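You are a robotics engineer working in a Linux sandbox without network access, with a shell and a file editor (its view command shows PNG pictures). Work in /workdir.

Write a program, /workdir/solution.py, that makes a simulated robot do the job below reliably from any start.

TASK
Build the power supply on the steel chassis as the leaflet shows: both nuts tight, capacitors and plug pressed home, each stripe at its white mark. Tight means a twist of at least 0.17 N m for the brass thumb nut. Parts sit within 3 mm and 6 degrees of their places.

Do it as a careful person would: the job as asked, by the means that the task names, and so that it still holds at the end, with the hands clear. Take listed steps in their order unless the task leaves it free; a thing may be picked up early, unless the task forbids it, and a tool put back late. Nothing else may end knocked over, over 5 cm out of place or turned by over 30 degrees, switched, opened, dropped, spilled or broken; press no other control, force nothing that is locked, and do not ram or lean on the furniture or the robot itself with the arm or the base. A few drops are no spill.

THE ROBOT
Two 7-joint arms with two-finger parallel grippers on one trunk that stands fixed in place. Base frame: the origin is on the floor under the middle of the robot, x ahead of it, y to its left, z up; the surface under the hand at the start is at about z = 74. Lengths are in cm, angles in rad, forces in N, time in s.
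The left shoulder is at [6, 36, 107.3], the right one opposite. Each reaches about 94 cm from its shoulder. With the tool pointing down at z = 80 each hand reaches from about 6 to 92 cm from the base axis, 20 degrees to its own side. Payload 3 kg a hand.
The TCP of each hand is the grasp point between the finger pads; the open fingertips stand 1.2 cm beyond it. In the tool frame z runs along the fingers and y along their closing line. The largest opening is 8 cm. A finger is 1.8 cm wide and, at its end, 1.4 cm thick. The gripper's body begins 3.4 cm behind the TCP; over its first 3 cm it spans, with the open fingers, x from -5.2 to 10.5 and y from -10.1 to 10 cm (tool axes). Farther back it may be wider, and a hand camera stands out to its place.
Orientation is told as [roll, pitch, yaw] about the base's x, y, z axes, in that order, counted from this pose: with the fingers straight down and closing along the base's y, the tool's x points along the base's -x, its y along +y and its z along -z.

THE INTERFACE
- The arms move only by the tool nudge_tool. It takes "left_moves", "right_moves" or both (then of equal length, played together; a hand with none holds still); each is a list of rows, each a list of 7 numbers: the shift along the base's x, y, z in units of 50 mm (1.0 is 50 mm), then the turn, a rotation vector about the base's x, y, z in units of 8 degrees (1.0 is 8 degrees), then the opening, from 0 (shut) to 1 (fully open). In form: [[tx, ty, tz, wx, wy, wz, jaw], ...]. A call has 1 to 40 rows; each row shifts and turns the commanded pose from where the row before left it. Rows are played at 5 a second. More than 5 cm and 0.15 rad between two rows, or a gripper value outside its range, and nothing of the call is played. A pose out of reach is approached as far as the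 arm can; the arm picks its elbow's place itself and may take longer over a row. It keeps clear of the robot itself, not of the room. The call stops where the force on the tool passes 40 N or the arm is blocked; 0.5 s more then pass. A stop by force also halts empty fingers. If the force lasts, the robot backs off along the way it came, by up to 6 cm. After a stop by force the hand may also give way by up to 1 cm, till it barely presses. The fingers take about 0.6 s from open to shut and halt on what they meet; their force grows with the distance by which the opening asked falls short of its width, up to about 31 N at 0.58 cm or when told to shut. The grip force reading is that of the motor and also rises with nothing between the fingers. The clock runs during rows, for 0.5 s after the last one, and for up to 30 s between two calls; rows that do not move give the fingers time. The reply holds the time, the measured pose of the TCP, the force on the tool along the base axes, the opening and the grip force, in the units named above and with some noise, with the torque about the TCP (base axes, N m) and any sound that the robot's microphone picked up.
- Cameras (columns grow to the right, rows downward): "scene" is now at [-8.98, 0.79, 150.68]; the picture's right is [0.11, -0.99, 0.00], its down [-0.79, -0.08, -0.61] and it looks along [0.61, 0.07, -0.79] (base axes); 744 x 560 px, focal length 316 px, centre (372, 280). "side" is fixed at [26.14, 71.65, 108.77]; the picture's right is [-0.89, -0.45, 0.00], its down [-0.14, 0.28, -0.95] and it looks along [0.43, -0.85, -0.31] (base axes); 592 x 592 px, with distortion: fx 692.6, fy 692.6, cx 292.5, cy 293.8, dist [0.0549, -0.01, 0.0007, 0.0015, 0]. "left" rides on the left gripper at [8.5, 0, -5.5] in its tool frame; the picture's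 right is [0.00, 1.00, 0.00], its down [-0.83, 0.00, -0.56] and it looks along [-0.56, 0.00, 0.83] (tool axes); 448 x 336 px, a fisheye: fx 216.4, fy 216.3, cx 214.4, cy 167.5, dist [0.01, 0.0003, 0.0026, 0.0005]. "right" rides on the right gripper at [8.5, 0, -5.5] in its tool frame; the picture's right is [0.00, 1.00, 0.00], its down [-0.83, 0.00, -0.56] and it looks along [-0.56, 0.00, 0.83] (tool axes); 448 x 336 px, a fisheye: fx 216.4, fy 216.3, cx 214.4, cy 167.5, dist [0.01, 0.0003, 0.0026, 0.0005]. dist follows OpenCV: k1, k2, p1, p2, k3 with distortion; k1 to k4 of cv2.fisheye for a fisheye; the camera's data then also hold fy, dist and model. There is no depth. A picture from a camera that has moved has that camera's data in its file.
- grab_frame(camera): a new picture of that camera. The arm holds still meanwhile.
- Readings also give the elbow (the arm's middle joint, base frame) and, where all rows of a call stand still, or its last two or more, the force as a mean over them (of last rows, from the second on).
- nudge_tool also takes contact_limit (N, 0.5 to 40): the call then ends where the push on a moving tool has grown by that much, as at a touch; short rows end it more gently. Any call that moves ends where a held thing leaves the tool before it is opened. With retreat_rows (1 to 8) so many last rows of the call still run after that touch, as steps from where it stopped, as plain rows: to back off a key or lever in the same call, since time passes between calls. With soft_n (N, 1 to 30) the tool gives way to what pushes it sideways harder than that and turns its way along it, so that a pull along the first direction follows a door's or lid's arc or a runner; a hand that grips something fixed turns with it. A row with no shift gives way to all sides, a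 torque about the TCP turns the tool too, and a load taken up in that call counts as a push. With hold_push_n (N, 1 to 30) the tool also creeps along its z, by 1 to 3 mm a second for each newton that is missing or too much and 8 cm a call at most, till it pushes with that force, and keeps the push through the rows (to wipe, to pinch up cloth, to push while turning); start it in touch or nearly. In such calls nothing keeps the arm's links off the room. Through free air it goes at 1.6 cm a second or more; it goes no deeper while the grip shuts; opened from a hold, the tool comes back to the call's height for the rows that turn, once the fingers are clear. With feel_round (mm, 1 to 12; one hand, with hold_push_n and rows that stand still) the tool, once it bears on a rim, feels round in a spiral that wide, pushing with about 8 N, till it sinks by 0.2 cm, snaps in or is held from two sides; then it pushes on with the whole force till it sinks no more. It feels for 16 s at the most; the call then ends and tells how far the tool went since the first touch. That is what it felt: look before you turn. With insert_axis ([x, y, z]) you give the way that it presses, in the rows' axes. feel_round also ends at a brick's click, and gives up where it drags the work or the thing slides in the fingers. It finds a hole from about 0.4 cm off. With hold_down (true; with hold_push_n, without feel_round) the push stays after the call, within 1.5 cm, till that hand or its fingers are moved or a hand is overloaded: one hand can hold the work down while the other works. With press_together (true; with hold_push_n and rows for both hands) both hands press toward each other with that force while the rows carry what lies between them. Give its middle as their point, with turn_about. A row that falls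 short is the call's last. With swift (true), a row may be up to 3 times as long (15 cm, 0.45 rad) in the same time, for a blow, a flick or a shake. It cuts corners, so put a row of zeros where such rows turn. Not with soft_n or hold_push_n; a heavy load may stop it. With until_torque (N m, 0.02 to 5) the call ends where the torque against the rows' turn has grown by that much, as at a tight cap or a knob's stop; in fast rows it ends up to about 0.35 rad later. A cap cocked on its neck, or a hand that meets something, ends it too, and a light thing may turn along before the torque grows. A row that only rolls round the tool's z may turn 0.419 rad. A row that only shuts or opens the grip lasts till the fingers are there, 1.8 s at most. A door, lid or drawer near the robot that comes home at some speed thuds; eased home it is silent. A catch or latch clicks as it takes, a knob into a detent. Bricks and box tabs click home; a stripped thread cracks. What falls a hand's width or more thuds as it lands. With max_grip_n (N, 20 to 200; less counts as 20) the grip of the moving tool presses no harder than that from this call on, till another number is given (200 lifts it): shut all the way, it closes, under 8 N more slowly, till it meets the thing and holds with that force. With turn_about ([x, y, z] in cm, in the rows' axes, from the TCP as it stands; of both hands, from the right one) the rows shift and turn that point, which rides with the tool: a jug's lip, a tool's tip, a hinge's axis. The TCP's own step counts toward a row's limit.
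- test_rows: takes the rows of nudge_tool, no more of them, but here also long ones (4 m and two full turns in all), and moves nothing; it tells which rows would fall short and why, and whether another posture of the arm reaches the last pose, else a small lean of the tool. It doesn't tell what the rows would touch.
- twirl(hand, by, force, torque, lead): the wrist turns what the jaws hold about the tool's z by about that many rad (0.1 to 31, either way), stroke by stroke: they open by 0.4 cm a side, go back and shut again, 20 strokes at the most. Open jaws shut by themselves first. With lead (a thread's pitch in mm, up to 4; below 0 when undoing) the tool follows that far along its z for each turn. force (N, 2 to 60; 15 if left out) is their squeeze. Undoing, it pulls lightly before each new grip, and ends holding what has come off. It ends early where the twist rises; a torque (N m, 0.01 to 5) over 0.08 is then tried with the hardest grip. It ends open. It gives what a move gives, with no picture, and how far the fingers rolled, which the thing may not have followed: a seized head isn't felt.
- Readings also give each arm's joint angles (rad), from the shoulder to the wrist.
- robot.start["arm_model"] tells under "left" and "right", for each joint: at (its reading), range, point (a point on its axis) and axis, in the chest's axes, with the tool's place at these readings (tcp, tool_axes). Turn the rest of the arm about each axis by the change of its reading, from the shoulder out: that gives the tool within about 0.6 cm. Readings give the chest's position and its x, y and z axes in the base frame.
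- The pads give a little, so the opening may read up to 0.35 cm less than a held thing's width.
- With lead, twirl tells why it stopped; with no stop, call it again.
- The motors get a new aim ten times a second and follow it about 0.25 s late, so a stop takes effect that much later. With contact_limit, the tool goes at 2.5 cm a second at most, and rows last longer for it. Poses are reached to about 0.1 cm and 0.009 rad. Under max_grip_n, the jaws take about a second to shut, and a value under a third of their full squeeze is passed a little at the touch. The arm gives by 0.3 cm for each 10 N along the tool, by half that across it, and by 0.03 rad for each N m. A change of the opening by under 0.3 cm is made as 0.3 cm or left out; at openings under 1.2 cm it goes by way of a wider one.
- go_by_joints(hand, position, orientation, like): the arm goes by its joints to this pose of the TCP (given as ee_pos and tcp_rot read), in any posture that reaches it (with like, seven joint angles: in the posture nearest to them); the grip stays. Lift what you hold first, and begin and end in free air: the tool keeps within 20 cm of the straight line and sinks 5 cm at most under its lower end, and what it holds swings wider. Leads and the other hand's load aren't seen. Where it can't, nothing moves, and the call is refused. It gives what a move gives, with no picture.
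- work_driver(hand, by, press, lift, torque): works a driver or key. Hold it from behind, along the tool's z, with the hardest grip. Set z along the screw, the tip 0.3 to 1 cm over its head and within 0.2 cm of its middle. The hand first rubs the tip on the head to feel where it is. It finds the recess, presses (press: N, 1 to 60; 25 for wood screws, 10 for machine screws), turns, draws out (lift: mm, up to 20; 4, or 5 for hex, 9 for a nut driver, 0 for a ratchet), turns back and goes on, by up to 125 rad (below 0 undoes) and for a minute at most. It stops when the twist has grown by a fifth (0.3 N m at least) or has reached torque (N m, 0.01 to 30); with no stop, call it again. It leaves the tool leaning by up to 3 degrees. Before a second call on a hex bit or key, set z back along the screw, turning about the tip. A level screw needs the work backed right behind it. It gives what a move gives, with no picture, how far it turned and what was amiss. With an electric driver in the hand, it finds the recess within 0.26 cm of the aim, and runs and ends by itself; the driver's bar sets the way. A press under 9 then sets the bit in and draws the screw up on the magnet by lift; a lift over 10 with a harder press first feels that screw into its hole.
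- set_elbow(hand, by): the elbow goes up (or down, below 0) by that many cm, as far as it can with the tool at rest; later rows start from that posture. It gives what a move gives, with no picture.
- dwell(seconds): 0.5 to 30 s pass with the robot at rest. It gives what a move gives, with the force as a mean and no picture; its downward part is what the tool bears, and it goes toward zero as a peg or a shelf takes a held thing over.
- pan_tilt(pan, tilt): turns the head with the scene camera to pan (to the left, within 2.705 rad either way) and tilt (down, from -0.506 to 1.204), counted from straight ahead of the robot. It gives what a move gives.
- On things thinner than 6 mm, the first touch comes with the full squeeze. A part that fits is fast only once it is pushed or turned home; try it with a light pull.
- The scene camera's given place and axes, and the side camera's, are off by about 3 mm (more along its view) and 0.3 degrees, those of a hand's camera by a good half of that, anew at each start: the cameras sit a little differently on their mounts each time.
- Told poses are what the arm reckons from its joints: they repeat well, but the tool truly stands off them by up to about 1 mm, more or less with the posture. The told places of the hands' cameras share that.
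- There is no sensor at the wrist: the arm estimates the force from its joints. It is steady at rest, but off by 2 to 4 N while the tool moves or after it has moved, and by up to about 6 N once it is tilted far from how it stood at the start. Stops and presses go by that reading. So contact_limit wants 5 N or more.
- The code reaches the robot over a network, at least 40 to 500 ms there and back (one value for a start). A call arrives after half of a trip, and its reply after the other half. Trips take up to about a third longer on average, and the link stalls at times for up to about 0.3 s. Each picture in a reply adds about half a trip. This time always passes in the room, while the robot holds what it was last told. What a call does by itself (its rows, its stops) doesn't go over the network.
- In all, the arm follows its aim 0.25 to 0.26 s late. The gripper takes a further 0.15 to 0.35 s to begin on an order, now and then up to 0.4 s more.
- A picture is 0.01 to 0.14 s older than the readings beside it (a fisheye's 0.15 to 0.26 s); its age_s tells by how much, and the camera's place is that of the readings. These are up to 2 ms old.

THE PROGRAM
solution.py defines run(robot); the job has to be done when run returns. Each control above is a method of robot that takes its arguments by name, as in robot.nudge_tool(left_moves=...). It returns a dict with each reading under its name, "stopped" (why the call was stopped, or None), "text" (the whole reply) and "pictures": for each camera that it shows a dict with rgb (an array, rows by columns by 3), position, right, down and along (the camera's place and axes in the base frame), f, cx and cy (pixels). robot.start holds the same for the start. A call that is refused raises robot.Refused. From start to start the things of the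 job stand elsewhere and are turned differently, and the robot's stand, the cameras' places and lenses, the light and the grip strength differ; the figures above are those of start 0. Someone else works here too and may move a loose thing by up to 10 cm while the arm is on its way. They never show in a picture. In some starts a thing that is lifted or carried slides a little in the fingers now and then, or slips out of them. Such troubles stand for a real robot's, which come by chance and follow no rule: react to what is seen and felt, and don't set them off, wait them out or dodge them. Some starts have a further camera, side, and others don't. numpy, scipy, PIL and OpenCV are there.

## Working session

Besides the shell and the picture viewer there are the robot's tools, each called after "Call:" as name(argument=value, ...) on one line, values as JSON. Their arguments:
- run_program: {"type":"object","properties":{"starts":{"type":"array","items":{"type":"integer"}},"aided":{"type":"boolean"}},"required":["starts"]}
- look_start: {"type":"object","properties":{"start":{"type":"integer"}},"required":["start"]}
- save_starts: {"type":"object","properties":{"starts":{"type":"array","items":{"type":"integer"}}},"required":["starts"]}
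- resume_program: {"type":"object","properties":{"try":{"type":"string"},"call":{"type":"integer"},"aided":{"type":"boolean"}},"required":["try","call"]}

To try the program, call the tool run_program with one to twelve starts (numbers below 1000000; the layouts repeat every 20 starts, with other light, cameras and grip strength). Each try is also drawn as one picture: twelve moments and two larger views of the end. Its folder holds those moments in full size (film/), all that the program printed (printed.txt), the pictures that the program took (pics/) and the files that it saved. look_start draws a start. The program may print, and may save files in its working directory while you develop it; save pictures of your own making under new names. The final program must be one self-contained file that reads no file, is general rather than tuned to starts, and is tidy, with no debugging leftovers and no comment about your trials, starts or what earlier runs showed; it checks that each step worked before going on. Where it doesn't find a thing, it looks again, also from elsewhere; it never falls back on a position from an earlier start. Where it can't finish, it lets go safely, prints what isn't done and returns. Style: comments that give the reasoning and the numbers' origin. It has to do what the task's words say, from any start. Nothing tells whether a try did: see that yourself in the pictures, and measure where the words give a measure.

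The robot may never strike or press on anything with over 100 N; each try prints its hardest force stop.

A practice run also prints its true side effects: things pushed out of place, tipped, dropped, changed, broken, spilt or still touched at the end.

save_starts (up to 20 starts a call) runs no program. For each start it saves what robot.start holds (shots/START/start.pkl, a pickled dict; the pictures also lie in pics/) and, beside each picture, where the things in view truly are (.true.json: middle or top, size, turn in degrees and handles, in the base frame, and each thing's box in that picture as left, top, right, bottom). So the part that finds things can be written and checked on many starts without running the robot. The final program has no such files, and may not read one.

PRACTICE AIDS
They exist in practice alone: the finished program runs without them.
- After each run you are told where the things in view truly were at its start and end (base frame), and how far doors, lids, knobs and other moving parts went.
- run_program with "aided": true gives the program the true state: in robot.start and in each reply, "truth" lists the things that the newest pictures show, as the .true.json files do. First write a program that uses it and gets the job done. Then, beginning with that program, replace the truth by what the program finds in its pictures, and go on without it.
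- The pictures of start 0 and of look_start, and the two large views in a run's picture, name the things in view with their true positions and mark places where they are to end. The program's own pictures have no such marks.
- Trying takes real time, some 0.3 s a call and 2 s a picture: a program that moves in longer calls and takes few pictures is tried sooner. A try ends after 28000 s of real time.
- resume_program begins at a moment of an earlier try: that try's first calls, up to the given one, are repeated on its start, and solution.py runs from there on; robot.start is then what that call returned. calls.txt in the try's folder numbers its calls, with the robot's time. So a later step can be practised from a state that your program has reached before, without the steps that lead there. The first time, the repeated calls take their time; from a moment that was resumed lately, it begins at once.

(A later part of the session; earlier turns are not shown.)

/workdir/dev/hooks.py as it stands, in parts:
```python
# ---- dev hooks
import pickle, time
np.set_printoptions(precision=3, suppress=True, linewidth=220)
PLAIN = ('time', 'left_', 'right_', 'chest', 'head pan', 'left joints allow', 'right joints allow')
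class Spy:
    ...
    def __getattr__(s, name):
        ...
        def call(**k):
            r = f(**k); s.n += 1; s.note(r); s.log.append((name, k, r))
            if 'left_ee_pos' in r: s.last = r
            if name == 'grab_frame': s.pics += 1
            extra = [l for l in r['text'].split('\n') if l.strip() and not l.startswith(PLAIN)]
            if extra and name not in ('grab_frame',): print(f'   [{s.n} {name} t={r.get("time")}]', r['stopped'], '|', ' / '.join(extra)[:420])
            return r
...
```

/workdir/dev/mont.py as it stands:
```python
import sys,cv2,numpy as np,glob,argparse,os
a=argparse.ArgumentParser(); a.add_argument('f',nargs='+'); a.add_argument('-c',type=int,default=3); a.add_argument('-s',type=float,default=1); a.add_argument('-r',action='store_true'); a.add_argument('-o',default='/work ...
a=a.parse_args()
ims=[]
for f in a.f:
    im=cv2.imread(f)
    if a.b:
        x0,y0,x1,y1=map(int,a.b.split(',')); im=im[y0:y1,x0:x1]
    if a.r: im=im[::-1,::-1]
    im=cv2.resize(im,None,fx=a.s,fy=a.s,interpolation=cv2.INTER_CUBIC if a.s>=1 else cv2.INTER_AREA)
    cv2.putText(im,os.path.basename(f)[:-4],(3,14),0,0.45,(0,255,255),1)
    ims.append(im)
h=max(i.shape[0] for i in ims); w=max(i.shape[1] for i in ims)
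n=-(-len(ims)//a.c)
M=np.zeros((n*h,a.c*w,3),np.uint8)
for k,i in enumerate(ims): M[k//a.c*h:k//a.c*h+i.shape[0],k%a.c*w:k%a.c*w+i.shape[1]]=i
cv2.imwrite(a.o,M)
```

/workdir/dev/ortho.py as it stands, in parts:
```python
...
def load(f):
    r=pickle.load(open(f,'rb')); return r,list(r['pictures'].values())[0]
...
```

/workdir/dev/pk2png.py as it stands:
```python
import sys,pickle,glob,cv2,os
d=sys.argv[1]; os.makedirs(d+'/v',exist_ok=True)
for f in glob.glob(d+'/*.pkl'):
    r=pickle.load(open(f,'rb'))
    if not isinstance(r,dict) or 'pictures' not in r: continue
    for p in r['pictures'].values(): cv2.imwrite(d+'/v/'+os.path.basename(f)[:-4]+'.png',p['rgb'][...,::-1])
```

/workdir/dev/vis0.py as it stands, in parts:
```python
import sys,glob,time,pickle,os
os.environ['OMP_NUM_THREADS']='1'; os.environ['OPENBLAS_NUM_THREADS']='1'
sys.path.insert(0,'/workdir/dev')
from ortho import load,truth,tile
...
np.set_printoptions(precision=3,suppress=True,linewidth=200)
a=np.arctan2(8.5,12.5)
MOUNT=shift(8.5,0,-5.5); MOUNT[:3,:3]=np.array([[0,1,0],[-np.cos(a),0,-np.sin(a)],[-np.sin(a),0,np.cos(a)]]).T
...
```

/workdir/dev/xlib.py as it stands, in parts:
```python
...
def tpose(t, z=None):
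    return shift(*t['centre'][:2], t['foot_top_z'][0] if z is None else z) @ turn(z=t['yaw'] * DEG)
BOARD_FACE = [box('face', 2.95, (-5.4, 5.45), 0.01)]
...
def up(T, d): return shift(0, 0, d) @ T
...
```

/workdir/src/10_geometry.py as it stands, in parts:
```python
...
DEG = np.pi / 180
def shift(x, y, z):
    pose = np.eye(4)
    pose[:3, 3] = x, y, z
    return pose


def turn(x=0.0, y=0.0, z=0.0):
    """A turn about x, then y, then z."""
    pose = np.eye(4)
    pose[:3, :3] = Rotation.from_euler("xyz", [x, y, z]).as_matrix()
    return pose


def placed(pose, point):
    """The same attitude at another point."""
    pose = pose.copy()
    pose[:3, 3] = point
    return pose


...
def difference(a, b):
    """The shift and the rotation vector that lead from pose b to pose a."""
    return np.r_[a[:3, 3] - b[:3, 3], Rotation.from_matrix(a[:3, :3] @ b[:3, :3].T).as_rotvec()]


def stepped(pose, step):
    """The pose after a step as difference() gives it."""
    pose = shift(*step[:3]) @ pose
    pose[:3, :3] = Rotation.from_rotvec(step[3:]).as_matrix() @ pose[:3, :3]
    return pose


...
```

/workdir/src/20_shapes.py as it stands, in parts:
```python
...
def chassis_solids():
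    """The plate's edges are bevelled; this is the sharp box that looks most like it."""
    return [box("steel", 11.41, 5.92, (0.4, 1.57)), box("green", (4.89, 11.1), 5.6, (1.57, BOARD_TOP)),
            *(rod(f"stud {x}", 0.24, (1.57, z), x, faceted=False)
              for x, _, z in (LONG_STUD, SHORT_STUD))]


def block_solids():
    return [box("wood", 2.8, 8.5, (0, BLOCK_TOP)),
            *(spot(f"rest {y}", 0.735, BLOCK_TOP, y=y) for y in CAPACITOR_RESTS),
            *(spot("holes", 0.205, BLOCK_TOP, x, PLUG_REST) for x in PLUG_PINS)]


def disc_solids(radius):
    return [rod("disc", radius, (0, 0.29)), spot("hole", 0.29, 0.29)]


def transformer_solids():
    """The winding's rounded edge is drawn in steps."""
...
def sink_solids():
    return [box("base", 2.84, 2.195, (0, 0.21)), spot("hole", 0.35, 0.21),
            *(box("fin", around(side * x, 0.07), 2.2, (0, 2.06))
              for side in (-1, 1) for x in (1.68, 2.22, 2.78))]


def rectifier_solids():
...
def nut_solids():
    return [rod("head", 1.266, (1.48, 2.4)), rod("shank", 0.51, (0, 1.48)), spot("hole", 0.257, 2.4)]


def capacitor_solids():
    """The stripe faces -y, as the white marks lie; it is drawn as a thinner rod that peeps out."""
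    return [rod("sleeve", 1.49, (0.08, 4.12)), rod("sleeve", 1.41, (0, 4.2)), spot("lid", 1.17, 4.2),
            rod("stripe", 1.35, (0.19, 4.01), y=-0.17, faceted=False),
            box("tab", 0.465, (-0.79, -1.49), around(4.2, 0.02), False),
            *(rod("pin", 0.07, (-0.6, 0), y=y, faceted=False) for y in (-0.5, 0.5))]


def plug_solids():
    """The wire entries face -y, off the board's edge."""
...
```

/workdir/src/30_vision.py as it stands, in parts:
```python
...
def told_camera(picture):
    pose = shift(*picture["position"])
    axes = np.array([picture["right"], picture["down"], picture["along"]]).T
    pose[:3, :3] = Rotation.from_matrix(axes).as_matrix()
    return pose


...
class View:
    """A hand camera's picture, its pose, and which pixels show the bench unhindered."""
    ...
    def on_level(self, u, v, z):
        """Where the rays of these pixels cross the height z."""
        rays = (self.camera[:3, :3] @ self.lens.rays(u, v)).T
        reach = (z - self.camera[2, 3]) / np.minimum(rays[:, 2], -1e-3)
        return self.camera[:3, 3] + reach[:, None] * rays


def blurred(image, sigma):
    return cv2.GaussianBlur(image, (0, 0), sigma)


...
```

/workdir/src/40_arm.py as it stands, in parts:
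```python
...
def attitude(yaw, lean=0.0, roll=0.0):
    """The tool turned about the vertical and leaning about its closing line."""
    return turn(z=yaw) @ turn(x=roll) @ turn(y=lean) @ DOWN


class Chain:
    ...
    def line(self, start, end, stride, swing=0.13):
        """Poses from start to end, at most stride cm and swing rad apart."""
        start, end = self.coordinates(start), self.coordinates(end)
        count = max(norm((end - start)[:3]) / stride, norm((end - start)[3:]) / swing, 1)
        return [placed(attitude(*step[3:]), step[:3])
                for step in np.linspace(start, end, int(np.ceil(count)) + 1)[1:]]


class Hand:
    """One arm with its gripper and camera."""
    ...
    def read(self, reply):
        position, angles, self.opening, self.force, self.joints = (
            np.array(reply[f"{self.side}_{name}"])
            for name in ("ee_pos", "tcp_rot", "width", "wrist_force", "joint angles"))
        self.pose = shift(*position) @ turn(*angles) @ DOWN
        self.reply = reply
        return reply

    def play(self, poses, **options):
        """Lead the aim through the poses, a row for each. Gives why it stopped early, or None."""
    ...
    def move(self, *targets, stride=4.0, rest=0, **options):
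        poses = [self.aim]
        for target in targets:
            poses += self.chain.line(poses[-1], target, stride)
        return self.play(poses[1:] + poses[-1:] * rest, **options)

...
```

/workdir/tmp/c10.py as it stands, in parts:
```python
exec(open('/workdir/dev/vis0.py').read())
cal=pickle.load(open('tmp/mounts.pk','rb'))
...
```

```bash
cd /workdir && grep -h settle runs/008_*/printed.txt | cut -c1-110 | head -30; sed -n 12,42p runs/008_start3/printed.txt | cut -c1-160; sed -n 12,40p runs/008_start16/printed.txt | cut -c1-160
```

```text
  settle [0.056, 0.08, 0.029, 0.025, 0.025, 0.07, 0.044, 0.06] [-0.075  0.016  0.006 -0.002  0.002 -0.002]
  settle [0.081, 0.054, 0.018] [ 0.001  0.018  0.01  -0.002 -0.001  0.   ]
  settle [0.249, 0.044, 0.09, 0.049, 0.071, 0.035, 0.027, 0.042] [-0.011  0.011 -0.004 -0.009  0.007 -0.018]
  settle [0.078, 0.07, 0.121, 0.076, 0.086, 0.068, 0.048, 0.041] [ 0.028 -0.029  0.058  0.007 -0.007 -0.015]
  settle [0.023, 0.016] [-0.009 -0.013 -0.041  0.002  0.002  0.003]
  settle [0.057, 0.123, 0.047, 0.04, 0.04, 0.102, 0.061, 0.095] [ 0.045 -0.062 -0.042 -0.    -0.001  0.002]
  settle [0.044, 0.055, 0.034, 0.034, 0.058, 0.122, 0.058, 0.058] [-0.034  0.002 -0.049 -0.004 -0.003  0.001]
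  settle [0.049, 0.039, 0.039, 0.063, 0.081, 0.07, 0.065, 0.06] [-0.011  0.028 -0.064 -0.003 -0.002  0.003]
  settle [0.343, 0.034, 0.145, 0.066, 0.043, 0.043, 0.039, 0.039] [ 0.039 -0.009  0.004 -0.007  0.025  0.02 ]
  settle [0.046, 0.015] [-0.001  0.015  0.023 -0.003 -0.008 -0.003]
  settle [0.125, 0.034, 0.042, 0.089, 0.025, 0.069, 0.012] [-0.012 -0.001  0.019 -0.    -0.001  0.009]
  settle [0.047, 0.055, 0.055, 0.05, 0.059, 0.077, 0.079, 0.106] [ 0.044 -0.047 -0.046  0.001  0.003 -0.   ]
  settle [0.078, 0.045, 0.031, 0.081, 0.081, 0.081, 0.081, 0.081] [-0.046 -0.057 -0.226 -0.005  0.008 -0.003]
  settle [0.015] [ 0.015  0.002 -0.013  0.004 -0.     0.003]
  settle [0.028, 0.049, 0.048, 0.057, 0.069, 0.12, 0.04, 0.03] [-0.052 -0.022  0.056 -0.005 -0.002 -0.   ]
  settle [0.08, 0.066, 0.049, 0.049, 0.058, 0.038, 0.071, 0.031] [ 0.02   0.008  0.04   0.006  0.002 -0.002]
  settle [0.103, 0.021] [-0.002 -0.021  0.011 -0.005  0.    -0.   ]
  settle [0.097, 0.545, 0.649, 0.363, 0.305, 0.225, 0.225, 0.225] [-0.092 -0.215 -0.77  -0.03   0.239  0.022]
  settle [0.049, 0.058, 0.057, 0.057, 0.049, 0.049, 0.029, 0.017] [-0.002 -0.017 -0.072 -0.018  0.007 -0.006]
  settle [0.041, 0.039, 0.066, 0.058, 0.11, 0.076, 0.05, 0.041] [ 0.072 -0.044 -0.022 -0.     0.    -0.002]
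  settle [0.114, 0.069, 0.083, 0.039, 0.038, 0.065, 0.03, 0.028] [-0.062  0.008  0.006 -0.001  0.003 -0.005]
  settle [0.033, 0.029, 0.018] [-0.002  0.018 -0.014 -0.    -0.001  0.001]
  settle [0.093, 0.03, 0.018] [ 0.018 -0.     0.018 -0.    -0.002 -0.002]
  settle [0.111, 0.04, 0.021] [-0.019 -0.01   0.046 -0.002  0.001  0.004]
  settle [0.215, 0.048, 0.056, 0.051, 0.043, 0.071, 0.045, 0.071] [ 0.053  0.026  0.092  0.007 -0.007  0.008]
  settle [0.212, 0.034, 0.032, 0.089, 0.031, 0.024] [ 0.021 -0.012  0.032  0.008  0.009  0.005]
  settle [0.057, 0.123, 0.047, 0.04, 0.04, 0.102, 0.061, 0.095] [ 0.045 -0.062 -0.042 -0.    -0.001  0.002]
     [-0.04  0.04  0.81] [-0.2  0.6 -0.5] 2.9
     [-0.02  0.04  0.75] [1.3 0.6 2.2] 2.9
     [-0.02  0.04  0.71] [0.4 1.1 3. ] 2.9
     [-0.02  0.04  0.7 ] [0.2 0.9 4.1] 2.9
     [-0.    0.04  0.61] [-1.  -0.1  5.8] 2.9
     [0.01 0.04 0.58] [-1.8 -0.8  7.8] 2.9
     [0.02 0.04 0.57] [-2.1 -1.   8.6] 2.9
     [0.01 0.05 0.53] [-2.6 -0.9  9.8] 2.9
   [('steel chassis', [47.3, 5.0, 77.1], -90.0, 0), ('blue capacitor', [50.8, -2.9, 78.7], 90.0, 0)]
   [46 nudge_tool t=70.2] stopped in row 5 (right hand): it sank and bears again, or is held from two sides; the commanded pose is now the measured one | the ri
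felt           #46 t=70.2 r p [50.62 -3.43 80.51] lag [0. 0. 0. 0. 0. 0.] F [-0.1 -0.5  0.8] M [-0.02, 0.08, 0.04] w 2.9 g 42.8
  short by [-0.17 -0.43  0.48]
     [-0.17 -0.42  0.48] [-0.1 -0.5  1.6] 2.9
     [-0.17 -0.42  0.48] [-0.8 -1.2  3.8] 2.9
     [-0.16 -0.42  0.48] [-1.6 -1.7  6. ] 2.9
     [-0.16 -0.42  0.48] [-2.3 -2.2  8.4] 2.9
     [-0.15 -0.42  0.46] [-2.8 -2.8 10.1] 2.9
     [-0.12 -0.4   0.41] [-3.6 -3.2 11.7] 2.9
     [-0.11 -0.4   0.41] [-4.2 -3.5 12.7] 2.9
     [-0.1  -0.4   0.37] [-3.8 -4.1 13.9] 2.9
     [-0.1  -0.39  0.36] [-4.2 -4.3 16.8] 2.9
     [-0.11 -0.39  0.36] [-2.9 -4.5 17.3] 2.9
     [-0.1  -0.39  0.33] [-3.2 -4.9 18.9] 2.9
   [58 nudge_tool t=83.9] None | heard: snap
     [-0.06 -0.39  0.13] [-1.9 -4.8 16.3] 2.9
     [-0.06 -0.39  0.02] [-3.1 -5.4 18.2] 2.9
     [-0.06 -0.39  0.02] [-3.5 -5.9 19.6] 2.9
   [('steel chassis', [47.3, 4.7, 77.1], -91.0, 0), ('blue capacitor', [50.7, -3.3, 78.2], 90.0, 1)]
   [('steel chassis', [47.3, 4.7, 77.1], -91.0, 0), ('blue capacitor', [50.7, -3.3, 78.2], 89.0, 1)]
  seated [-0.008 -0.136 -0.126  0.056  0.001  0.046] 0.5670197341847201
  settle [0.081, 0.054, 0.018] [ 0.001  0.018  0.01  -0.002 -0.001  0.   ]
     [ 0.02 -0.01  0.76] [-1.2  0.   0.1] 2.91
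     [0.01 0.   0.71] [-0.8  0.   1.2] 2.91
     [0.02 0.   0.68] [-1.1 -0.3  2.3] 2.91
     [0.03 0.   0.61] [-1.  -0.5  3.3] 2.91
     [0.04 0.   0.61] [-1.5 -1.1  5.1] 2.91
     [0.04 0.   0.61] [-2.1 -1.7  7.3] 2.91
     [0.04 0.01 0.61] [-2.6 -2.4  9.3] 2.91
     [0.04 0.01 0.61] [-3.3 -3.3 11.5] 2.91
   [('steel chassis', [59.8, 3.6, 77.1], 108.0, 0), ('blue capacitor', [54.1, 10.2, 78.8], -72.0, 0)]
   [47 nudge_tool t=80.6] None | the right tool went since the first touch: [-0.15, -0.4, -0.36]
felt           #47 t=80.6 r p [53.93  9.78 80.25] lag [0. 0. 0. 0. 0. 0.] F [2.7 0.9 5.3] M [0.06, -0.16, -0.01] w 2.91 g 36.6
  short by [-0.13 -0.4   0.25]
     [-0.15 -0.39  0.24] [-0.7 -0.7  2.2] 2.91
     [-0.15 -0.38  0.24] [-1.6 -3.3  5.4] 2.91
     [-0.15 -0.39  0.23] [-1.6 -2.   6.7] 2.91
   [51 nudge_tool t=84.4] None | heard: snap
     [-0.14 -0.39  0.05] [-1.5 -3.8  6.7] 2.91
     [-0.13 -0.4   0.05] [-0.9 -2.1  7.3] 2.91
     [-0.13 -0.39  0.05] [-1.5 -2.6  9.2] 2.91
     [-0.13 -0.39  0.05] [-2.2 -3.3 11.3] 2.91
     [-0.13 -0.39  0.04] [-2.7 -4.  13.3] 2.91
     [-0.13 -0.39  0.04] [-3.2 -4.7 15.6] 2.91
     [-0.12 -0.38  0.04] [-3.8 -5.4 17.5] 2.91
     [-0.11 -0.38  0.04] [-4.1 -5.9 19.5] 2.91
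     [-0.07 -0.36  0.03] [-4.2 -6.4 21.4] 2.91
     [-0.   -0.32  0.  ] [-3.9 -7.4 24.3] 2.91
     [ 0.02 -0.32  0.  ] [-4.3 -8.  26. ] 2.91
   [('steel chassis', [59.9, 3.3, 77.1], 108.0, 0), ('blue capacitor', [54.1, 9.9, 78.2], -71.0, 0)]
```

```bash
cd /workdir && python3 - <<'E'
s=open('dev/hooks.py').read()
s=s.replace("import pickle, time\n","import pickle, time, builtins\n_out = None\ndef print(*a):\n    global _out\n    _out = _out or open('out.txt', 'w')\n    builtins.print(*a, file=_out, flush=True)\n")
s=s.replace("PLAIN = ('time',","PLAIN = ('stops so far', 'stopped', 'time',").replace("if extra and name","if (extra or r['stopped']) and name").replace("r['stopped'], '|'","(r['stopped'] or '')[:100], '|'")
open('dev/hooks.py','w').write(s)
E
cat > dev/x3.py <<'E'
def main(robot):
    h = Hand(robot, 'right'); rng = np.random.default_rng(int(abs(h.pose[0, 3]) * 100))
    def err(T): return difference(h.pose @ shift(0, 0, 2), T @ shift(0, 0, 2))[:3]
    def lin(a, b, n): return [stepped(a, difference(b, a) * (i + 1) / n) for i in range(n)]
    res = {}
    for trial in range(5):
        T = placed(attitude(rng.uniform(-1, 2.5)), [rng.uniform(42, 60), rng.uniform(-10, 8), 86])
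        for name in ('ilc', 'ilcslow', 'slow', 'spiral', 'desc', 'half'):
            h.move(up(T, 3), stride=3); h.aim = h.aim; base = h.aim; es = []; c = np.zeros(3)
            if name != 'desc': h.move(T, stride=1)
            for i in range(6):
                if name.startswith('ilc'):
                    A = shift(*c) @ T; B = shift(.3, .3, .5) @ A
                    h.play([B, B] + lin(B, A, 2 if name == 'ilc' else 6) + [A]); c = c - err(T) * (1 if i == 0 else .6)
                if name == 'slow':
                    c = c - err(T); h.play(lin(h.aim, shift(*c) @ T, 5))
                if name == 'half':
                    c = c - .4 * err(T); h.play(lin(h.aim, shift(*c) @ T, 2))
                if name == 'spiral':
                    A = shift(*c) @ T; h.play([shift(r * np.cos(1.6 * k), r * np.sin(1.6 * k), 0) @ A for k, r in enumerate(np.linspace(.15, 0, 10))]); c = c - err(T) * (1 if i == 0 else .6)
                if name == 'desc':
                    Z = up(T, 2.5 - .5 * i); h.play(lin(h.aim, shift(*c) @ Z, 3)); e = err(Z); c = c - e * (1 if i == 0 else .6); es.append(e); continue
                es.append(err(T))
            print(name, ' '.join(f'({e[0]*100:.0f},{e[1]*100:.0f},{e[2]*100:.0f})' for e in es)); res.setdefault(name, []).append(norm(np.array(es)[:, :2], axis=1))
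    for k, v in res.items(): print(k, np.sqrt(np.mean(np.square(v), 0)))
E
cat src/10_geometry.py src/20_shapes.py src/30_vision.py src/40_arm.py dev/hooks.py dev/xlib.py dev/x3.py > solution.py; python3 -c "import solution"
```

```text
(no output)
```

Call:
run_program(starts=[1,16], aided=true)

```text
start 1: the program crashed; ended at 17 s after 12 calls; force stops 0; side effects: none; picture: runs/009_start1/film.png
truly, at the start (base frame, cm): steel chassis middle [58.7, -3.3, 77.1], turned -99.0 degrees; rubber disc middle [50.2, 21.0, 76.3], turned 81.0 degrees; rubber disc middle [57.1, 19.9, 76.3], turned 81.0 degrees; steel disc middle [64.0, 18.8, 76.3], turned 81.0 degrees; ring transformer middle [41.2, 16.4, 75.5], turned -178.0 degrees; finned heat sink middle [41.5, -8.7, 75.0], turned -37.0 degrees; square rectifier middle [43.2, -16.4, 74.9], turned -65.0 degrees; brass thumb nut middle [38.7, -21.3, 75.2], turned 95.0 degrees; brass thumb nut middle [40.1, -27.7, 75.2], turned -154.0 degrees; blue capacitor middle [53.4, -34.2, 75.5], turned -135.0 degrees; blue capacitor middle [60.0, -24.2, 77.2], turned 86.0 degrees; orange terminal plug middle [47.7, -25.2, 74.7], turned 173.0 degrees; peg board middle [57.1, 19.9, 75.3], turned -99.0 degrees; capacitor block middle [60.0, -24.2, 74.7], turned -94.0 degrees; leaflet middle [80.9, 0.1, 87.3], turned -93.0 degrees; brown mailer right inner wall middle [52.5, 37.1, 74.1], turned to 0.0 degrees (shut 90.0, open 0.0)
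truly, at the end (base frame, cm): steel chassis middle [58.7, -3.3, 77.1], turned -99.0 degrees; rubber disc middle [50.2, 21.0, 76.3], turned 81.0 degrees; rubber disc middle [57.1, 19.9, 76.3], turned 81.0 degrees; steel disc middle [64.0, 18.8, 76.3], turned 81.0 degrees; ring transformer middle [41.2, 16.4, 75.5], turned -178.0 degrees; finned heat sink middle [41.5, -8.7, 75.0], turned -37.0 degrees; square rectifier middle [43.2, -16.4, 74.9], turned -65.0 degrees; brass thumb nut middle [38.7, -21.3, 75.2], turned 95.0 degrees; brass thumb nut middle [40.1, -27.7, 75.2], turned -154.0 degrees; blue capacitor middle [53.4, -34.2, 75.5], turned -135.0 degrees; blue capacitor middle [60.0, -24.2, 77.2], turned 86.0 degrees; orange terminal plug middle [47.7, -25.2, 74.7], turned 173.0 degrees; capacitor block middle [60.0, -24.2, 74.7], turned -94.0 degrees; leaflet middle [80.9, 0.1, 87.3], turned -93.0 degrees; peg board middle [57.1, 19.9, 75.3], turned -99.0 degrees; brown mailer right inner wall middle [52.5, 37.1, 74.1], turned to 0.0 degrees (shut 90.0, open 0.0)
truly, parts that move: brown mailer right inner wall turns from 90 (shut) to 0 (open) degrees: 0 at the start, 0 to 0 on the way, 0 at the end
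Traceback (most recent call last):
  File "solution.py", line 643, in run
    try: main(robot)
         ~~~~^^^^^^^
  File "solution.py", line 676, in main
    h.play([B, B] + lin(B, A, 2 if name == 'ilc' else 6) + [A]); c = c - err(T) * (1 if i == 0 else .6)
    ~~~~~~^^^^^^^^^^^^^^^^^^^^^^^^^^^^^^^^^^^^^^^^^^^^^^^^^^^^^
  File "solution.py", line 534, in play
    reply = self.read(self.robot.nudge_tool(**{f"{self.side}_moves": rows}, **options))
                      ~~~~~~~~~~~~~~~~~~~~~^^^^^^^^^^^^^^^^^^^^^^^^^^^^^^^^^^^^^^^^^^^
  File "solution.py", line 583, in call
    r = f(**k); s.n += 1; s.note(r); s.log.append((name, k, r))
Refused: row 1 steps farther than a row can; nothing moved

start 16: the program ran to its end; ended at 374 s after 235 calls; force stops 0; side effects: none; picture: runs/009_start16/film.png
truly, at the start (base frame, cm): steel chassis middle [59.8, 3.6, 77.1], turned 108.0 degrees; rubber disc middle [52.5, 23.2, 76.3], turned 107.0 degrees; rubber disc middle [59.2, 25.2, 76.3], turned 107.0 degrees; steel disc middle [65.9, 27.3, 76.3], turned 107.0 degrees; ring transformer middle [40.8, 24.3, 75.5], turned 18.0 degrees; finned heat sink middle [45.7, 3.3, 75.0], turned -10.0 degrees; square rectifier middle [51.0, -32.1, 74.9], turned -60.0 degrees; brass thumb nut middle [44.4, -4.3, 75.2], turned -124.0 degrees; brass thumb nut middle [45.4, -28.3, 75.2], turned 81.0 degrees; blue capacitor middle [66.5, -18.4, 77.2], turned 101.0 degrees; blue capacitor middle [60.6, -19.6, 77.2], turned 101.0 degrees; orange terminal plug middle [41.9, -19.5, 74.7], turned -124.0 degrees; peg board middle [59.2, 25.2, 75.3], turned -73.0 degrees; blue banana plug middle [60.7, -40.6, 74.6], turned 90.0 degrees; leaflet middle [83.6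, -3.3, 87.3], turned -87.0 degrees; capacitor block middle [60.6, -19.6, 74.7], turned -79.0 degrees
truly, at the end (base frame, cm): steel chassis middle [59.8, 3.6, 77.1], turned 108.0 degrees; rubber disc middle [52.5, 23.2, 76.3], turned 107.0 degrees; rubber disc middle [59.2, 25.2, 76.3], turned 107.0 degrees; steel disc middle [65.9, 27.3, 76.3], turned 107.0 degrees; ring transformer middle [40.8, 24.3, 75.5], turned 18.0 degrees; finned heat sink middle [45.7, 3.3, 75.0], turned -10.0 degrees; square rectifier middle [51.0, -32.1, 74.9], turned -60.0 degrees; brass thumb nut middle [44.4, -4.3, 75.2], turned -124.0 degrees; brass thumb nut middle [45.4, -28.3, 75.2], turned 81.0 degrees; blue capacitor middle [66.5, -18.4, 77.2], turned 101.0 degrees; blue capacitor middle [60.6, -19.6, 77.2], turned 101.0 degrees; orange terminal plug middle [41.9, -19.5, 74.7], turned -124.0 degrees; capacitor block middle [60.6, -19.6, 74.7], turned -79.0 degrees; peg board middle [59.2, 25.2, 75.3], turned -73.0 degrees; leaflet middle [83.6, -3.3, 87.3], turned -87.0 degrees; brown mailer right inner wall middle [52.5, 42.1, 74.1], turned to 0.0 degrees (shut 90.0, open 0.0)
truly, parts that move: brown mailer right inner wall turns from 90 (shut) to 0 (open) degrees: 0 at the start, 0 to 0 on the way, 0 at the end
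```

```bash
cd /workdir; cat runs/009_start1/out.txt; tail -6 runs/009_start16/out.txt
```

```text
   [1 nudge_tool t=3.3]  | right hand out of reach, approached as far as the arm can: row 13 (row 13: the arm would meet the other arm; short by 1.1 cm and 0.052 rad)
   [4 nudge_tool t=7.3]  | right hand out of reach, approached as far as the arm can: row 1 (row 1: the arm would meet the other arm; short by 3.9 cm and 0.0 rad)
   [5 nudge_tool t=8.2]  | right hand out of reach, approached as far as the arm can: row 1 (row 1: the arm would meet the other arm; short by 2.4 cm and 0.0 rad)
   [6 nudge_tool t=9.2]  | right hand out of reach, approached as far as the arm can: row 1 (row 1: the arm would meet the other arm; short by 2.4 cm and 0.0 rad)
   [7 nudge_tool t=10.1]  | right hand out of reach, approached as far as the arm can: row 1 (row 1: the arm would meet the other arm; short by 2.4 cm and 0.0 rad)
   [8 nudge_tool t=11.0]  | right hand out of reach, approached as far as the arm can: row 1 (row 1: the arm would meet the other arm; short by 2.4 cm and 0.0 rad)
ilc (53,-369,179) (40,-336,176) (40,-338,177) (40,-338,177) (40,-337,177) (40,-337,177)
ilc [0.416 0.06  0.047 0.048 0.038 0.061]
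ilcslow [0.428 0.083 0.052 0.034 0.026 0.043]
slow [0.041 0.047 0.062 0.06  0.037 0.045]
spiral [0.41  0.052 0.051 0.056 0.065 0.032]
desc [0.491 0.079 0.041 0.037 0.036 0.042]
half [0.285 0.199 0.116 0.103 0.052 0.058]
```

```bash
cd /workdir && cut -c1-170 runs/009_start16/out.txt | head -40; python3 - <<'E'
import pickle
L=pickle.load(open('/workdir/runs/009_start1/log.pk','rb')); print({k:v for k,v in L[1][2].items() if not k.startswith(('left_','right_','text','truth','chest'))})
L=pickle.load(open('/workdir/runs/008_start16/log.pk','rb')); print({k:v for k,v in L[105][2].items() if not k.startswith(('left_','right_','text','truth','chest'))}); print(L[106][2]['text'])
E
```

```text
ilc (-1,-4,6) (-2,5,-5) (1,-3,0) (-2,5,4) (-1,-0,4) (-3,-3,-4)
ilcslow (-3,1,8) (1,-3,-1) (-4,-2,7) (1,-1,0) (-2,1,7) (1,-0,8)
slow (3,4,5) (0,-4,-2) (2,6,-6) (2,-2,1) (2,-2,2) (2,-2,2)
spiral (5,-3,21) (-1,4,0) (1,1,1) (3,6,0) (1,-3,-4) (4,4,0)
desc (8,10,21) (-4,-0,0) (4,-4,-8) (1,3,-3) (1,-0,5) (1,1,1)
half (5,10,16) (9,-0,7) (9,-0,8) (-5,-0,-2) (-4,-0,-1) (8,-0,-6)
ilc (9,6,9) (1,-1,4) (-2,1,4) (5,2,3) (-3,3,2) (3,4,2)
ilcslow (13,14,21) (-8,-7,0) (4,-1,0) (2,-2,3) (-2,1,2) (2,5,-2)
slow (-4,3,-2) (-3,3,-3) (6,-5,-3) (1,0,6) (2,-0,7) (3,-3,-4)
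spiral (15,8,31) (2,-0,0) (3,8,5) (-4,4,-2) (1,2,-2) (2,3,-3)
desc (13,14,27) (13,5,1) (-4,-3,-7) (-3,0,7) (2,2,5) (2,-2,-4)
half (10,8,19) (12,11,9) (6,3,8) (4,2,-5) (5,3,-3) (4,4,8)
ilc (35,8,34) (-2,-6,-6) (-5,5,-1) (-4,-4,2) (-3,-3,2) (8,7,-2)
ilcslow (34,2,35) (1,10,1) (1,1,1) (-4,-3,9) (0,2,5) (1,1,0)
slow (3,-1,2) (3,-1,2) (-8,1,4) (5,-1,2) (5,-1,2) (-4,-0,3)
spiral (34,4,47) (5,-0,7) (3,4,3) (-4,-5,-3) (1,4,-5) (-2,2,1)
desc (42,16,53) (-1,3,-1) (-2,-4,1) (-1,-4,-7) (2,5,4) (-2,-3,7)
half (21,11,39) (10,2,23) (10,2,12) (13,2,3) (1,4,5) (1,3,5)
ilc (45,15,47) (6,-7,3) (-5,-1,2) (-3,-3,2) (4,3,1) (2,-1,1)
ilcslow (49,15,53) (-3,-7,3) (1,4,0) (-2,-4,5) (-1,-1,2) (6,-2,4)
slow (2,1,-1) (2,1,-1) (2,1,-1) (2,1,-1) (2,1,-1) (2,1,-1)
spiral (58,11,57) (3,8,-5) (2,3,2) (-1,5,2) (2,6,3) (0,1,-1)
desc (66,22,54) (0,-0,-2) (-3,1,-3) (5,1,5) (2,-0,-1) (3,-0,1)
half (40,10,34) (26,10,18) (15,2,8) (16,2,8) (4,2,-4) (4,2,1)
ilc (68,19,52) (1,4,4) (-2,4,1) (4,-1,-5) (-4,-1,1) (2,4,-2)
ilcslow (66,26,56) (-5,-4,-1) (9,3,6) (1,-0,1) (-4,1,5) (-0,5,-1)
slow (3,-2,-1) (-7,-2,0) (4,-3,-2) (-6,10,1) (3,-3,1) (-7,-1,0)
spiral (54,23,61) (3,4,-3) (4,-3,-4) (5,2,1) (-3,12,-1) (-0,1,2)
desc (62,29,58) (-5,8,-6) (-0,-1,1) (-0,-2,4) (1,-4,1) (5,6,1)
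half (37,11,35) (25,13,22) (14,2,13) (5,3,15) (5,5,3) (5,4,4)
ilc [0.416 0.06  0.047 0.048 0.038 0.061]
ilcslow [0.428 0.083 0.052 0.034 0.026 0.043]
slow [0.041 0.047 0.062 0.06  0.037 0.045]
spiral [0.41  0.052 0.051 0.056 0.065 0.032]
desc [0.491 0.079 0.041 0.037 0.036 0.042]
half [0.285 0.199 0.116 0.103 0.052 0.058]
{'stopped': None, 'time': 3.3, 'right hand out of reach, approached as far as the arm can': 'row 13 (row 13: the arm would meet the other arm; short by 1.1 cm and 0.052 rad)', "right joints allow a turn about the tool's z of": [1.745, -1.396], 'head pan, tilt': [-0.03, 0.901], 'pictures': {}}
{'stopped': 'stopped in row 5 (right hand): it sank and bears again, or is held from two sides; the commanded pose is now the measured one', 'time': 158.1, "right joints allow a turn about the tool's z of": [5.236, -1.222], 'the right tool went since the first touch': [-0.04, -0.34, -0.42], 'head pan, tilt': [-0.091, 1.014], 'heard': 'snap', 'stopped in row 5 (right hand)': 'it sank and bears again, or is held from two sides; the commanded pose is now the measured one', 'pictures': {}}
time: 159.1
left_ee_pos: [42.11, 39.91, 96.95]
left_tcp_rot: [0.0, 0.0, 0.0]
left_wrist_force: [-0.8, -0.3, 0.9]
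left_moment: [-0.22, -0.29, -0.04]
left_width: 8.0
left_grasp_force: 0.0
left_joint angles: [0.005, -0.414, -0.122, 2.786, -0.07, 0.768, -0.054]
left_elbow: [0.8, 37.0, 139.48]
right_ee_pos: [57.85, 10.83, 80.11]
right_tcp_rot: [0.003, -0.018, -2.742]
right_wrist_force: [0.1, 0.3, 2.4]
right_moment: [0.0, 0.11, -0.18]
right_width: 2.91
right_grasp_force: 37.8
right_joint angles: [0.25, 0.948, 0.606, 1.517, -0.63, 0.899, -2.473]
right_elbow: [33.51, -24.1, 120.21]
right joints allow a turn about the tool's z of: [5.236, -1.222]
chest position: [0.0, -0.0, 107.31]
chest axes: [[1.0, 0.0, 0.0001], [0.0, 1.0, 0.0], [-0.0001, 0.0, 1.0]]
head pan, tilt: [-0.091, 1.014]
```

```bash
cd /workdir && python3 dev/pk2png.py runs/005_start9; python3 dev/mont.py -r -c 4 -s 0.85 runs/005_start9/v/survey_{l0,l4,r3,r0,l1,l5,r2,r1}.png
```

```text
(no output)
```

View /workdir/tmp/m.png

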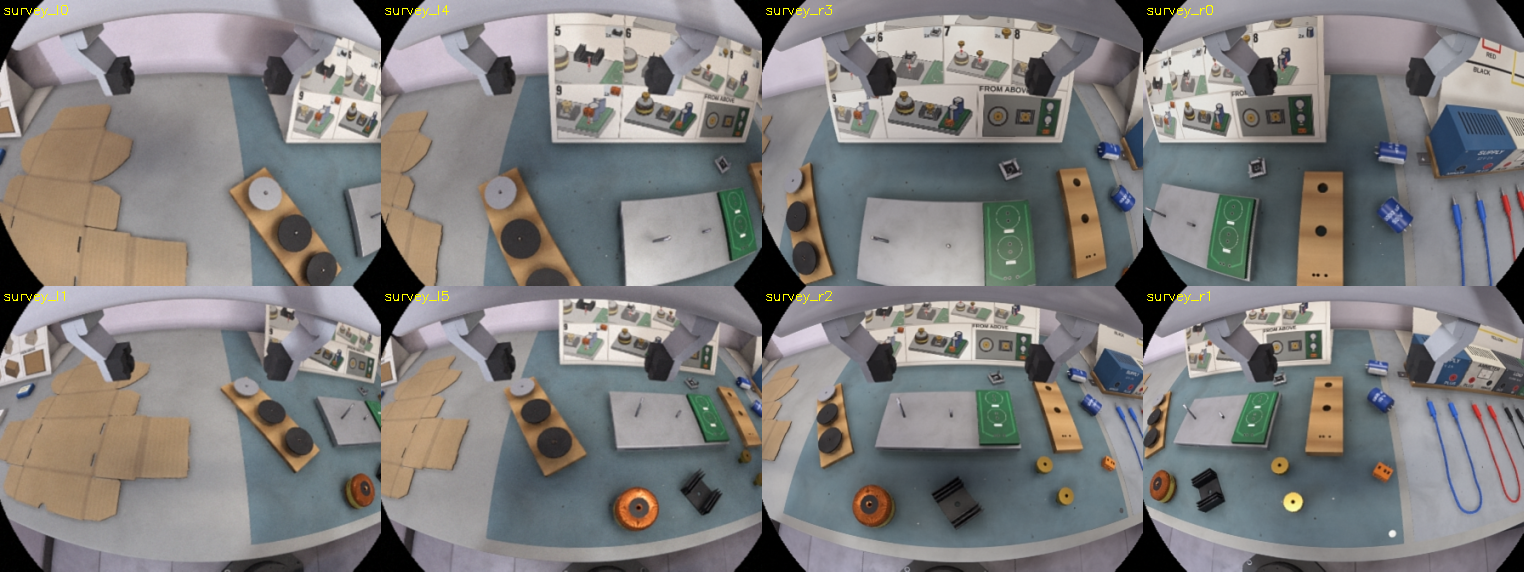

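```bash
cd /workdir && cat > dev/v1.py <<'E'
import sys,glob,time,pickle,os,json
os.environ['OMP_NUM_THREADS']='1'; os.environ['OPENBLAS_NUM_THREADS']='1'
sys.path.insert(0,'/workdir/dev')
from ortho import load,truth,tile
for f in sorted(glob.glob('/workdir/src/*.py')): exec(compile(open(f).read(),f,'exec'))
np.set_printoptions(precision=3,suppress=True,linewidth=200)
s=open('/workdir/dev/vis0.py').read(); exec(s[s.index('a=np.arctan2'):])
def tpose(t):
    n=t['name']; c=np.array(t['centre']); y=t['yaw']*DEG
    if n=='blue capacitor': return shift(*c)@(turn(z=y+np.pi/2)@turn(x=-np.pi/2)@turn(z=np.pi/2) if t['tilt']>45 else turn(z=y+np.pi))@shift(0,0,-1.8)
    if n=='orange terminal plug': return shift(*c)@turn(z=y)@turn(x=t['tilt']*DEG)@turn(z=np.pi)@shift(0,0,-.55)
    return shift(*c[:2],t['foot_top_z'][0])@turn(z=y)
SOL={'steel chassis':chassis_solids(),'rubber disc':disc_solids(2.6),'steel disc':disc_solids(2.4),'ring transformer':transformer_solids(),'finned heat sink':sink_solids(),'square rectifier':rectifier_solids(),'brass thumb nut':nut_solids(),'blue capacitor':capacitor_solids(),'orange terminal plug':plug_solids(),'capacitor block':block_solids()}
E
cat > tmp/k1.py <<'E'
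exec(open('/workdir/dev/v1.py').read())
for s in range(20):
    st=pickle.load(open(f'shots/{s}/start.pkl','rb')); line=[]
    for h in('left','right'):
        p=st['pictures'][h]; v=View(p,told_camera(p)@inv(MOUNT),MOUNT,8); rgb=blurred(v.rgb,1.5)
        u,w=np.meshgrid(np.arange(448),np.arange(336)); X=v.on_level(u,w,74).reshape(336,448,3)
        m=v.clear&(abs(X[...,0]-48)<13)&(abs(X[...,1])<25); mat=np.median(rgb[m],0)
        palm=np.median(rgb[315:332,170:260].reshape(-1,3),0)
        line.append(f'{mat.round()} {np.log(mat/mat[1])[::2].round(2)} palm {palm.round()} {np.log(mat/palm).round(2)}')
    print(s,' | '.join(line))
E
python3 tmp/k1.py
```

```text
0 [76. 77. 80.] [-0.01  0.04] palm [130. 119. 126.] [-0.53 -0.44 -0.46] | [69. 77. 82.] [-0.1   0.06] palm [93. 85. 93.] [-0.29 -0.1  -0.13]
1 [ 84.  99. 109.] [-0.17  0.1 ] palm [156. 156. 175.] [-0.62 -0.46 -0.47] | [103. 122. 133.] [-0.17  0.09] palm [117. 115. 130.] [-0.13  0.06  0.03]
2 [106. 125. 146.] [-0.17  0.15] palm [162. 165. 194.] [-0.42 -0.28 -0.28] | [ 90. 106. 111.] [-0.16  0.04] palm [125. 122. 143.] [-0.32 -0.14 -0.26]
3 [ 93. 113. 136.] [-0.19  0.19] palm [175. 176. 203.] [-0.63 -0.45 -0.4 ] | [ 82.  99. 106.] [-0.2   0.06] palm [138. 142. 164.] [-0.53 -0.36 -0.43]
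4 [77. 89. 98.] [-0.15  0.1 ] palm [162. 159. 178.] [-0.74 -0.57 -0.59] | [ 88. 100. 100.] [-0.13 -0.  ] palm [112. 108. 117.] [-0.24 -0.08 -0.16]
5 [ 94. 115. 130.] [-0.2   0.12] palm [187. 193. 220.] [-0.69 -0.52 -0.52] | [103. 116. 117.] [-0.12  0.01] palm [160. 150. 157.] [-0.44 -0.26 -0.29]
6 [ 99. 112. 123.] [-0.12  0.1 ] palm [156. 152. 169.] [-0.45 -0.3  -0.31] | [ 99. 109. 114.] [-0.09  0.05] palm [146. 134. 143.] [-0.38 -0.21 -0.23]
7 [ 88.  99. 102.] [-0.12  0.03] palm [167. 162. 170.] [-0.64 -0.5  -0.51] | [83. 91. 71.] [-0.09 -0.24] palm [102.  94.  94.] [-0.21 -0.04 -0.28]
8 [ 86. 101. 109.] [-0.16  0.07] palm [168. 162. 177.] [-0.67 -0.47 -0.49] | [ 88. 103. 117.] [-0.16  0.13] palm [102. 102. 118.] [-0.15  0.01 -0.  ]
9 [107. 123. 128.] [-0.14  0.04] palm [179. 176. 188.] [-0.51 -0.36 -0.39] | [ 96. 108. 108.] [-0.12 -0.  ] palm [149. 147. 157.] [-0.44 -0.31 -0.38]
10 [ 89. 101. 112.] [-0.13  0.1 ] palm [166. 162. 180.] [-0.63 -0.47 -0.48] | [101. 108. 108.] [-0.07 -0.01] palm [116. 107. 117.] [-0.14  0.01 -0.08]
11 [122. 139. 146.] [-0.13  0.05] palm [188. 184. 191.] [-0.43 -0.28 -0.27] | [ 95. 111. 106.] [-0.15 -0.05] palm [104. 100. 106.] [-0.09  0.11 -0.01]
12 [140. 163. 190.] [-0.15  0.15] palm [204. 202. 231.] [-0.37 -0.21 -0.19] | [ 92. 107. 114.] [-0.15  0.07] palm [100.  98. 111.] [-0.08  0.09  0.03]
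13 [77. 88. 99.] [-0.13  0.12] palm [176. 175. 206.] [-0.83 -0.69 -0.74] | [71. 82. 88.] [-0.14  0.08] palm [125. 121. 130.] [-0.57 -0.39 -0.39]
14 [114. 134. 160.] [-0.16  0.17] palm [181. 181. 211.] [-0.46 -0.3  -0.28] | [ 95. 102. 109.] [-0.07  0.06] palm [132. 124. 134.] [-0.32 -0.19 -0.21]
15 [ 89. 111. 119.] [-0.22  0.07] palm [163. 170. 184.] [-0.6  -0.43 -0.44] | [ 89. 105. 107.] [-0.17  0.02] palm [116. 116. 129.] [-0.27 -0.1  -0.19]
16 [ 79.  96. 106.] [-0.2  0.1] palm [142. 144. 166.] [-0.59 -0.4  -0.44] | [ 90. 103. 112.] [-0.14  0.08] palm [116. 112. 127.] [-0.25 -0.08 -0.13]
17 [105. 119. 124.] [-0.13  0.04] palm [186. 184. 193.] [-0.58 -0.44 -0.44] | [ 90. 106.  95.] [-0.17 -0.11] palm [135. 130. 134.] [-0.41 -0.2  -0.35]
18 [ 72.  90. 100.] [-0.22  0.1 ] palm [131. 137. 152.] [-0.59 -0.42 -0.42] | [69. 84. 90.] [-0.19  0.07] palm [ 95.  93. 103.] [-0.32 -0.1  -0.14]
19 [ 83. 105. 120.] [-0.23  0.13] palm [127. 134. 154.] [-0.42 -0.24 -0.25] | [ 93. 113. 124.] [-0.2  0.1] palm [103. 105. 120.] [-0.11  0.07  0.03]
```

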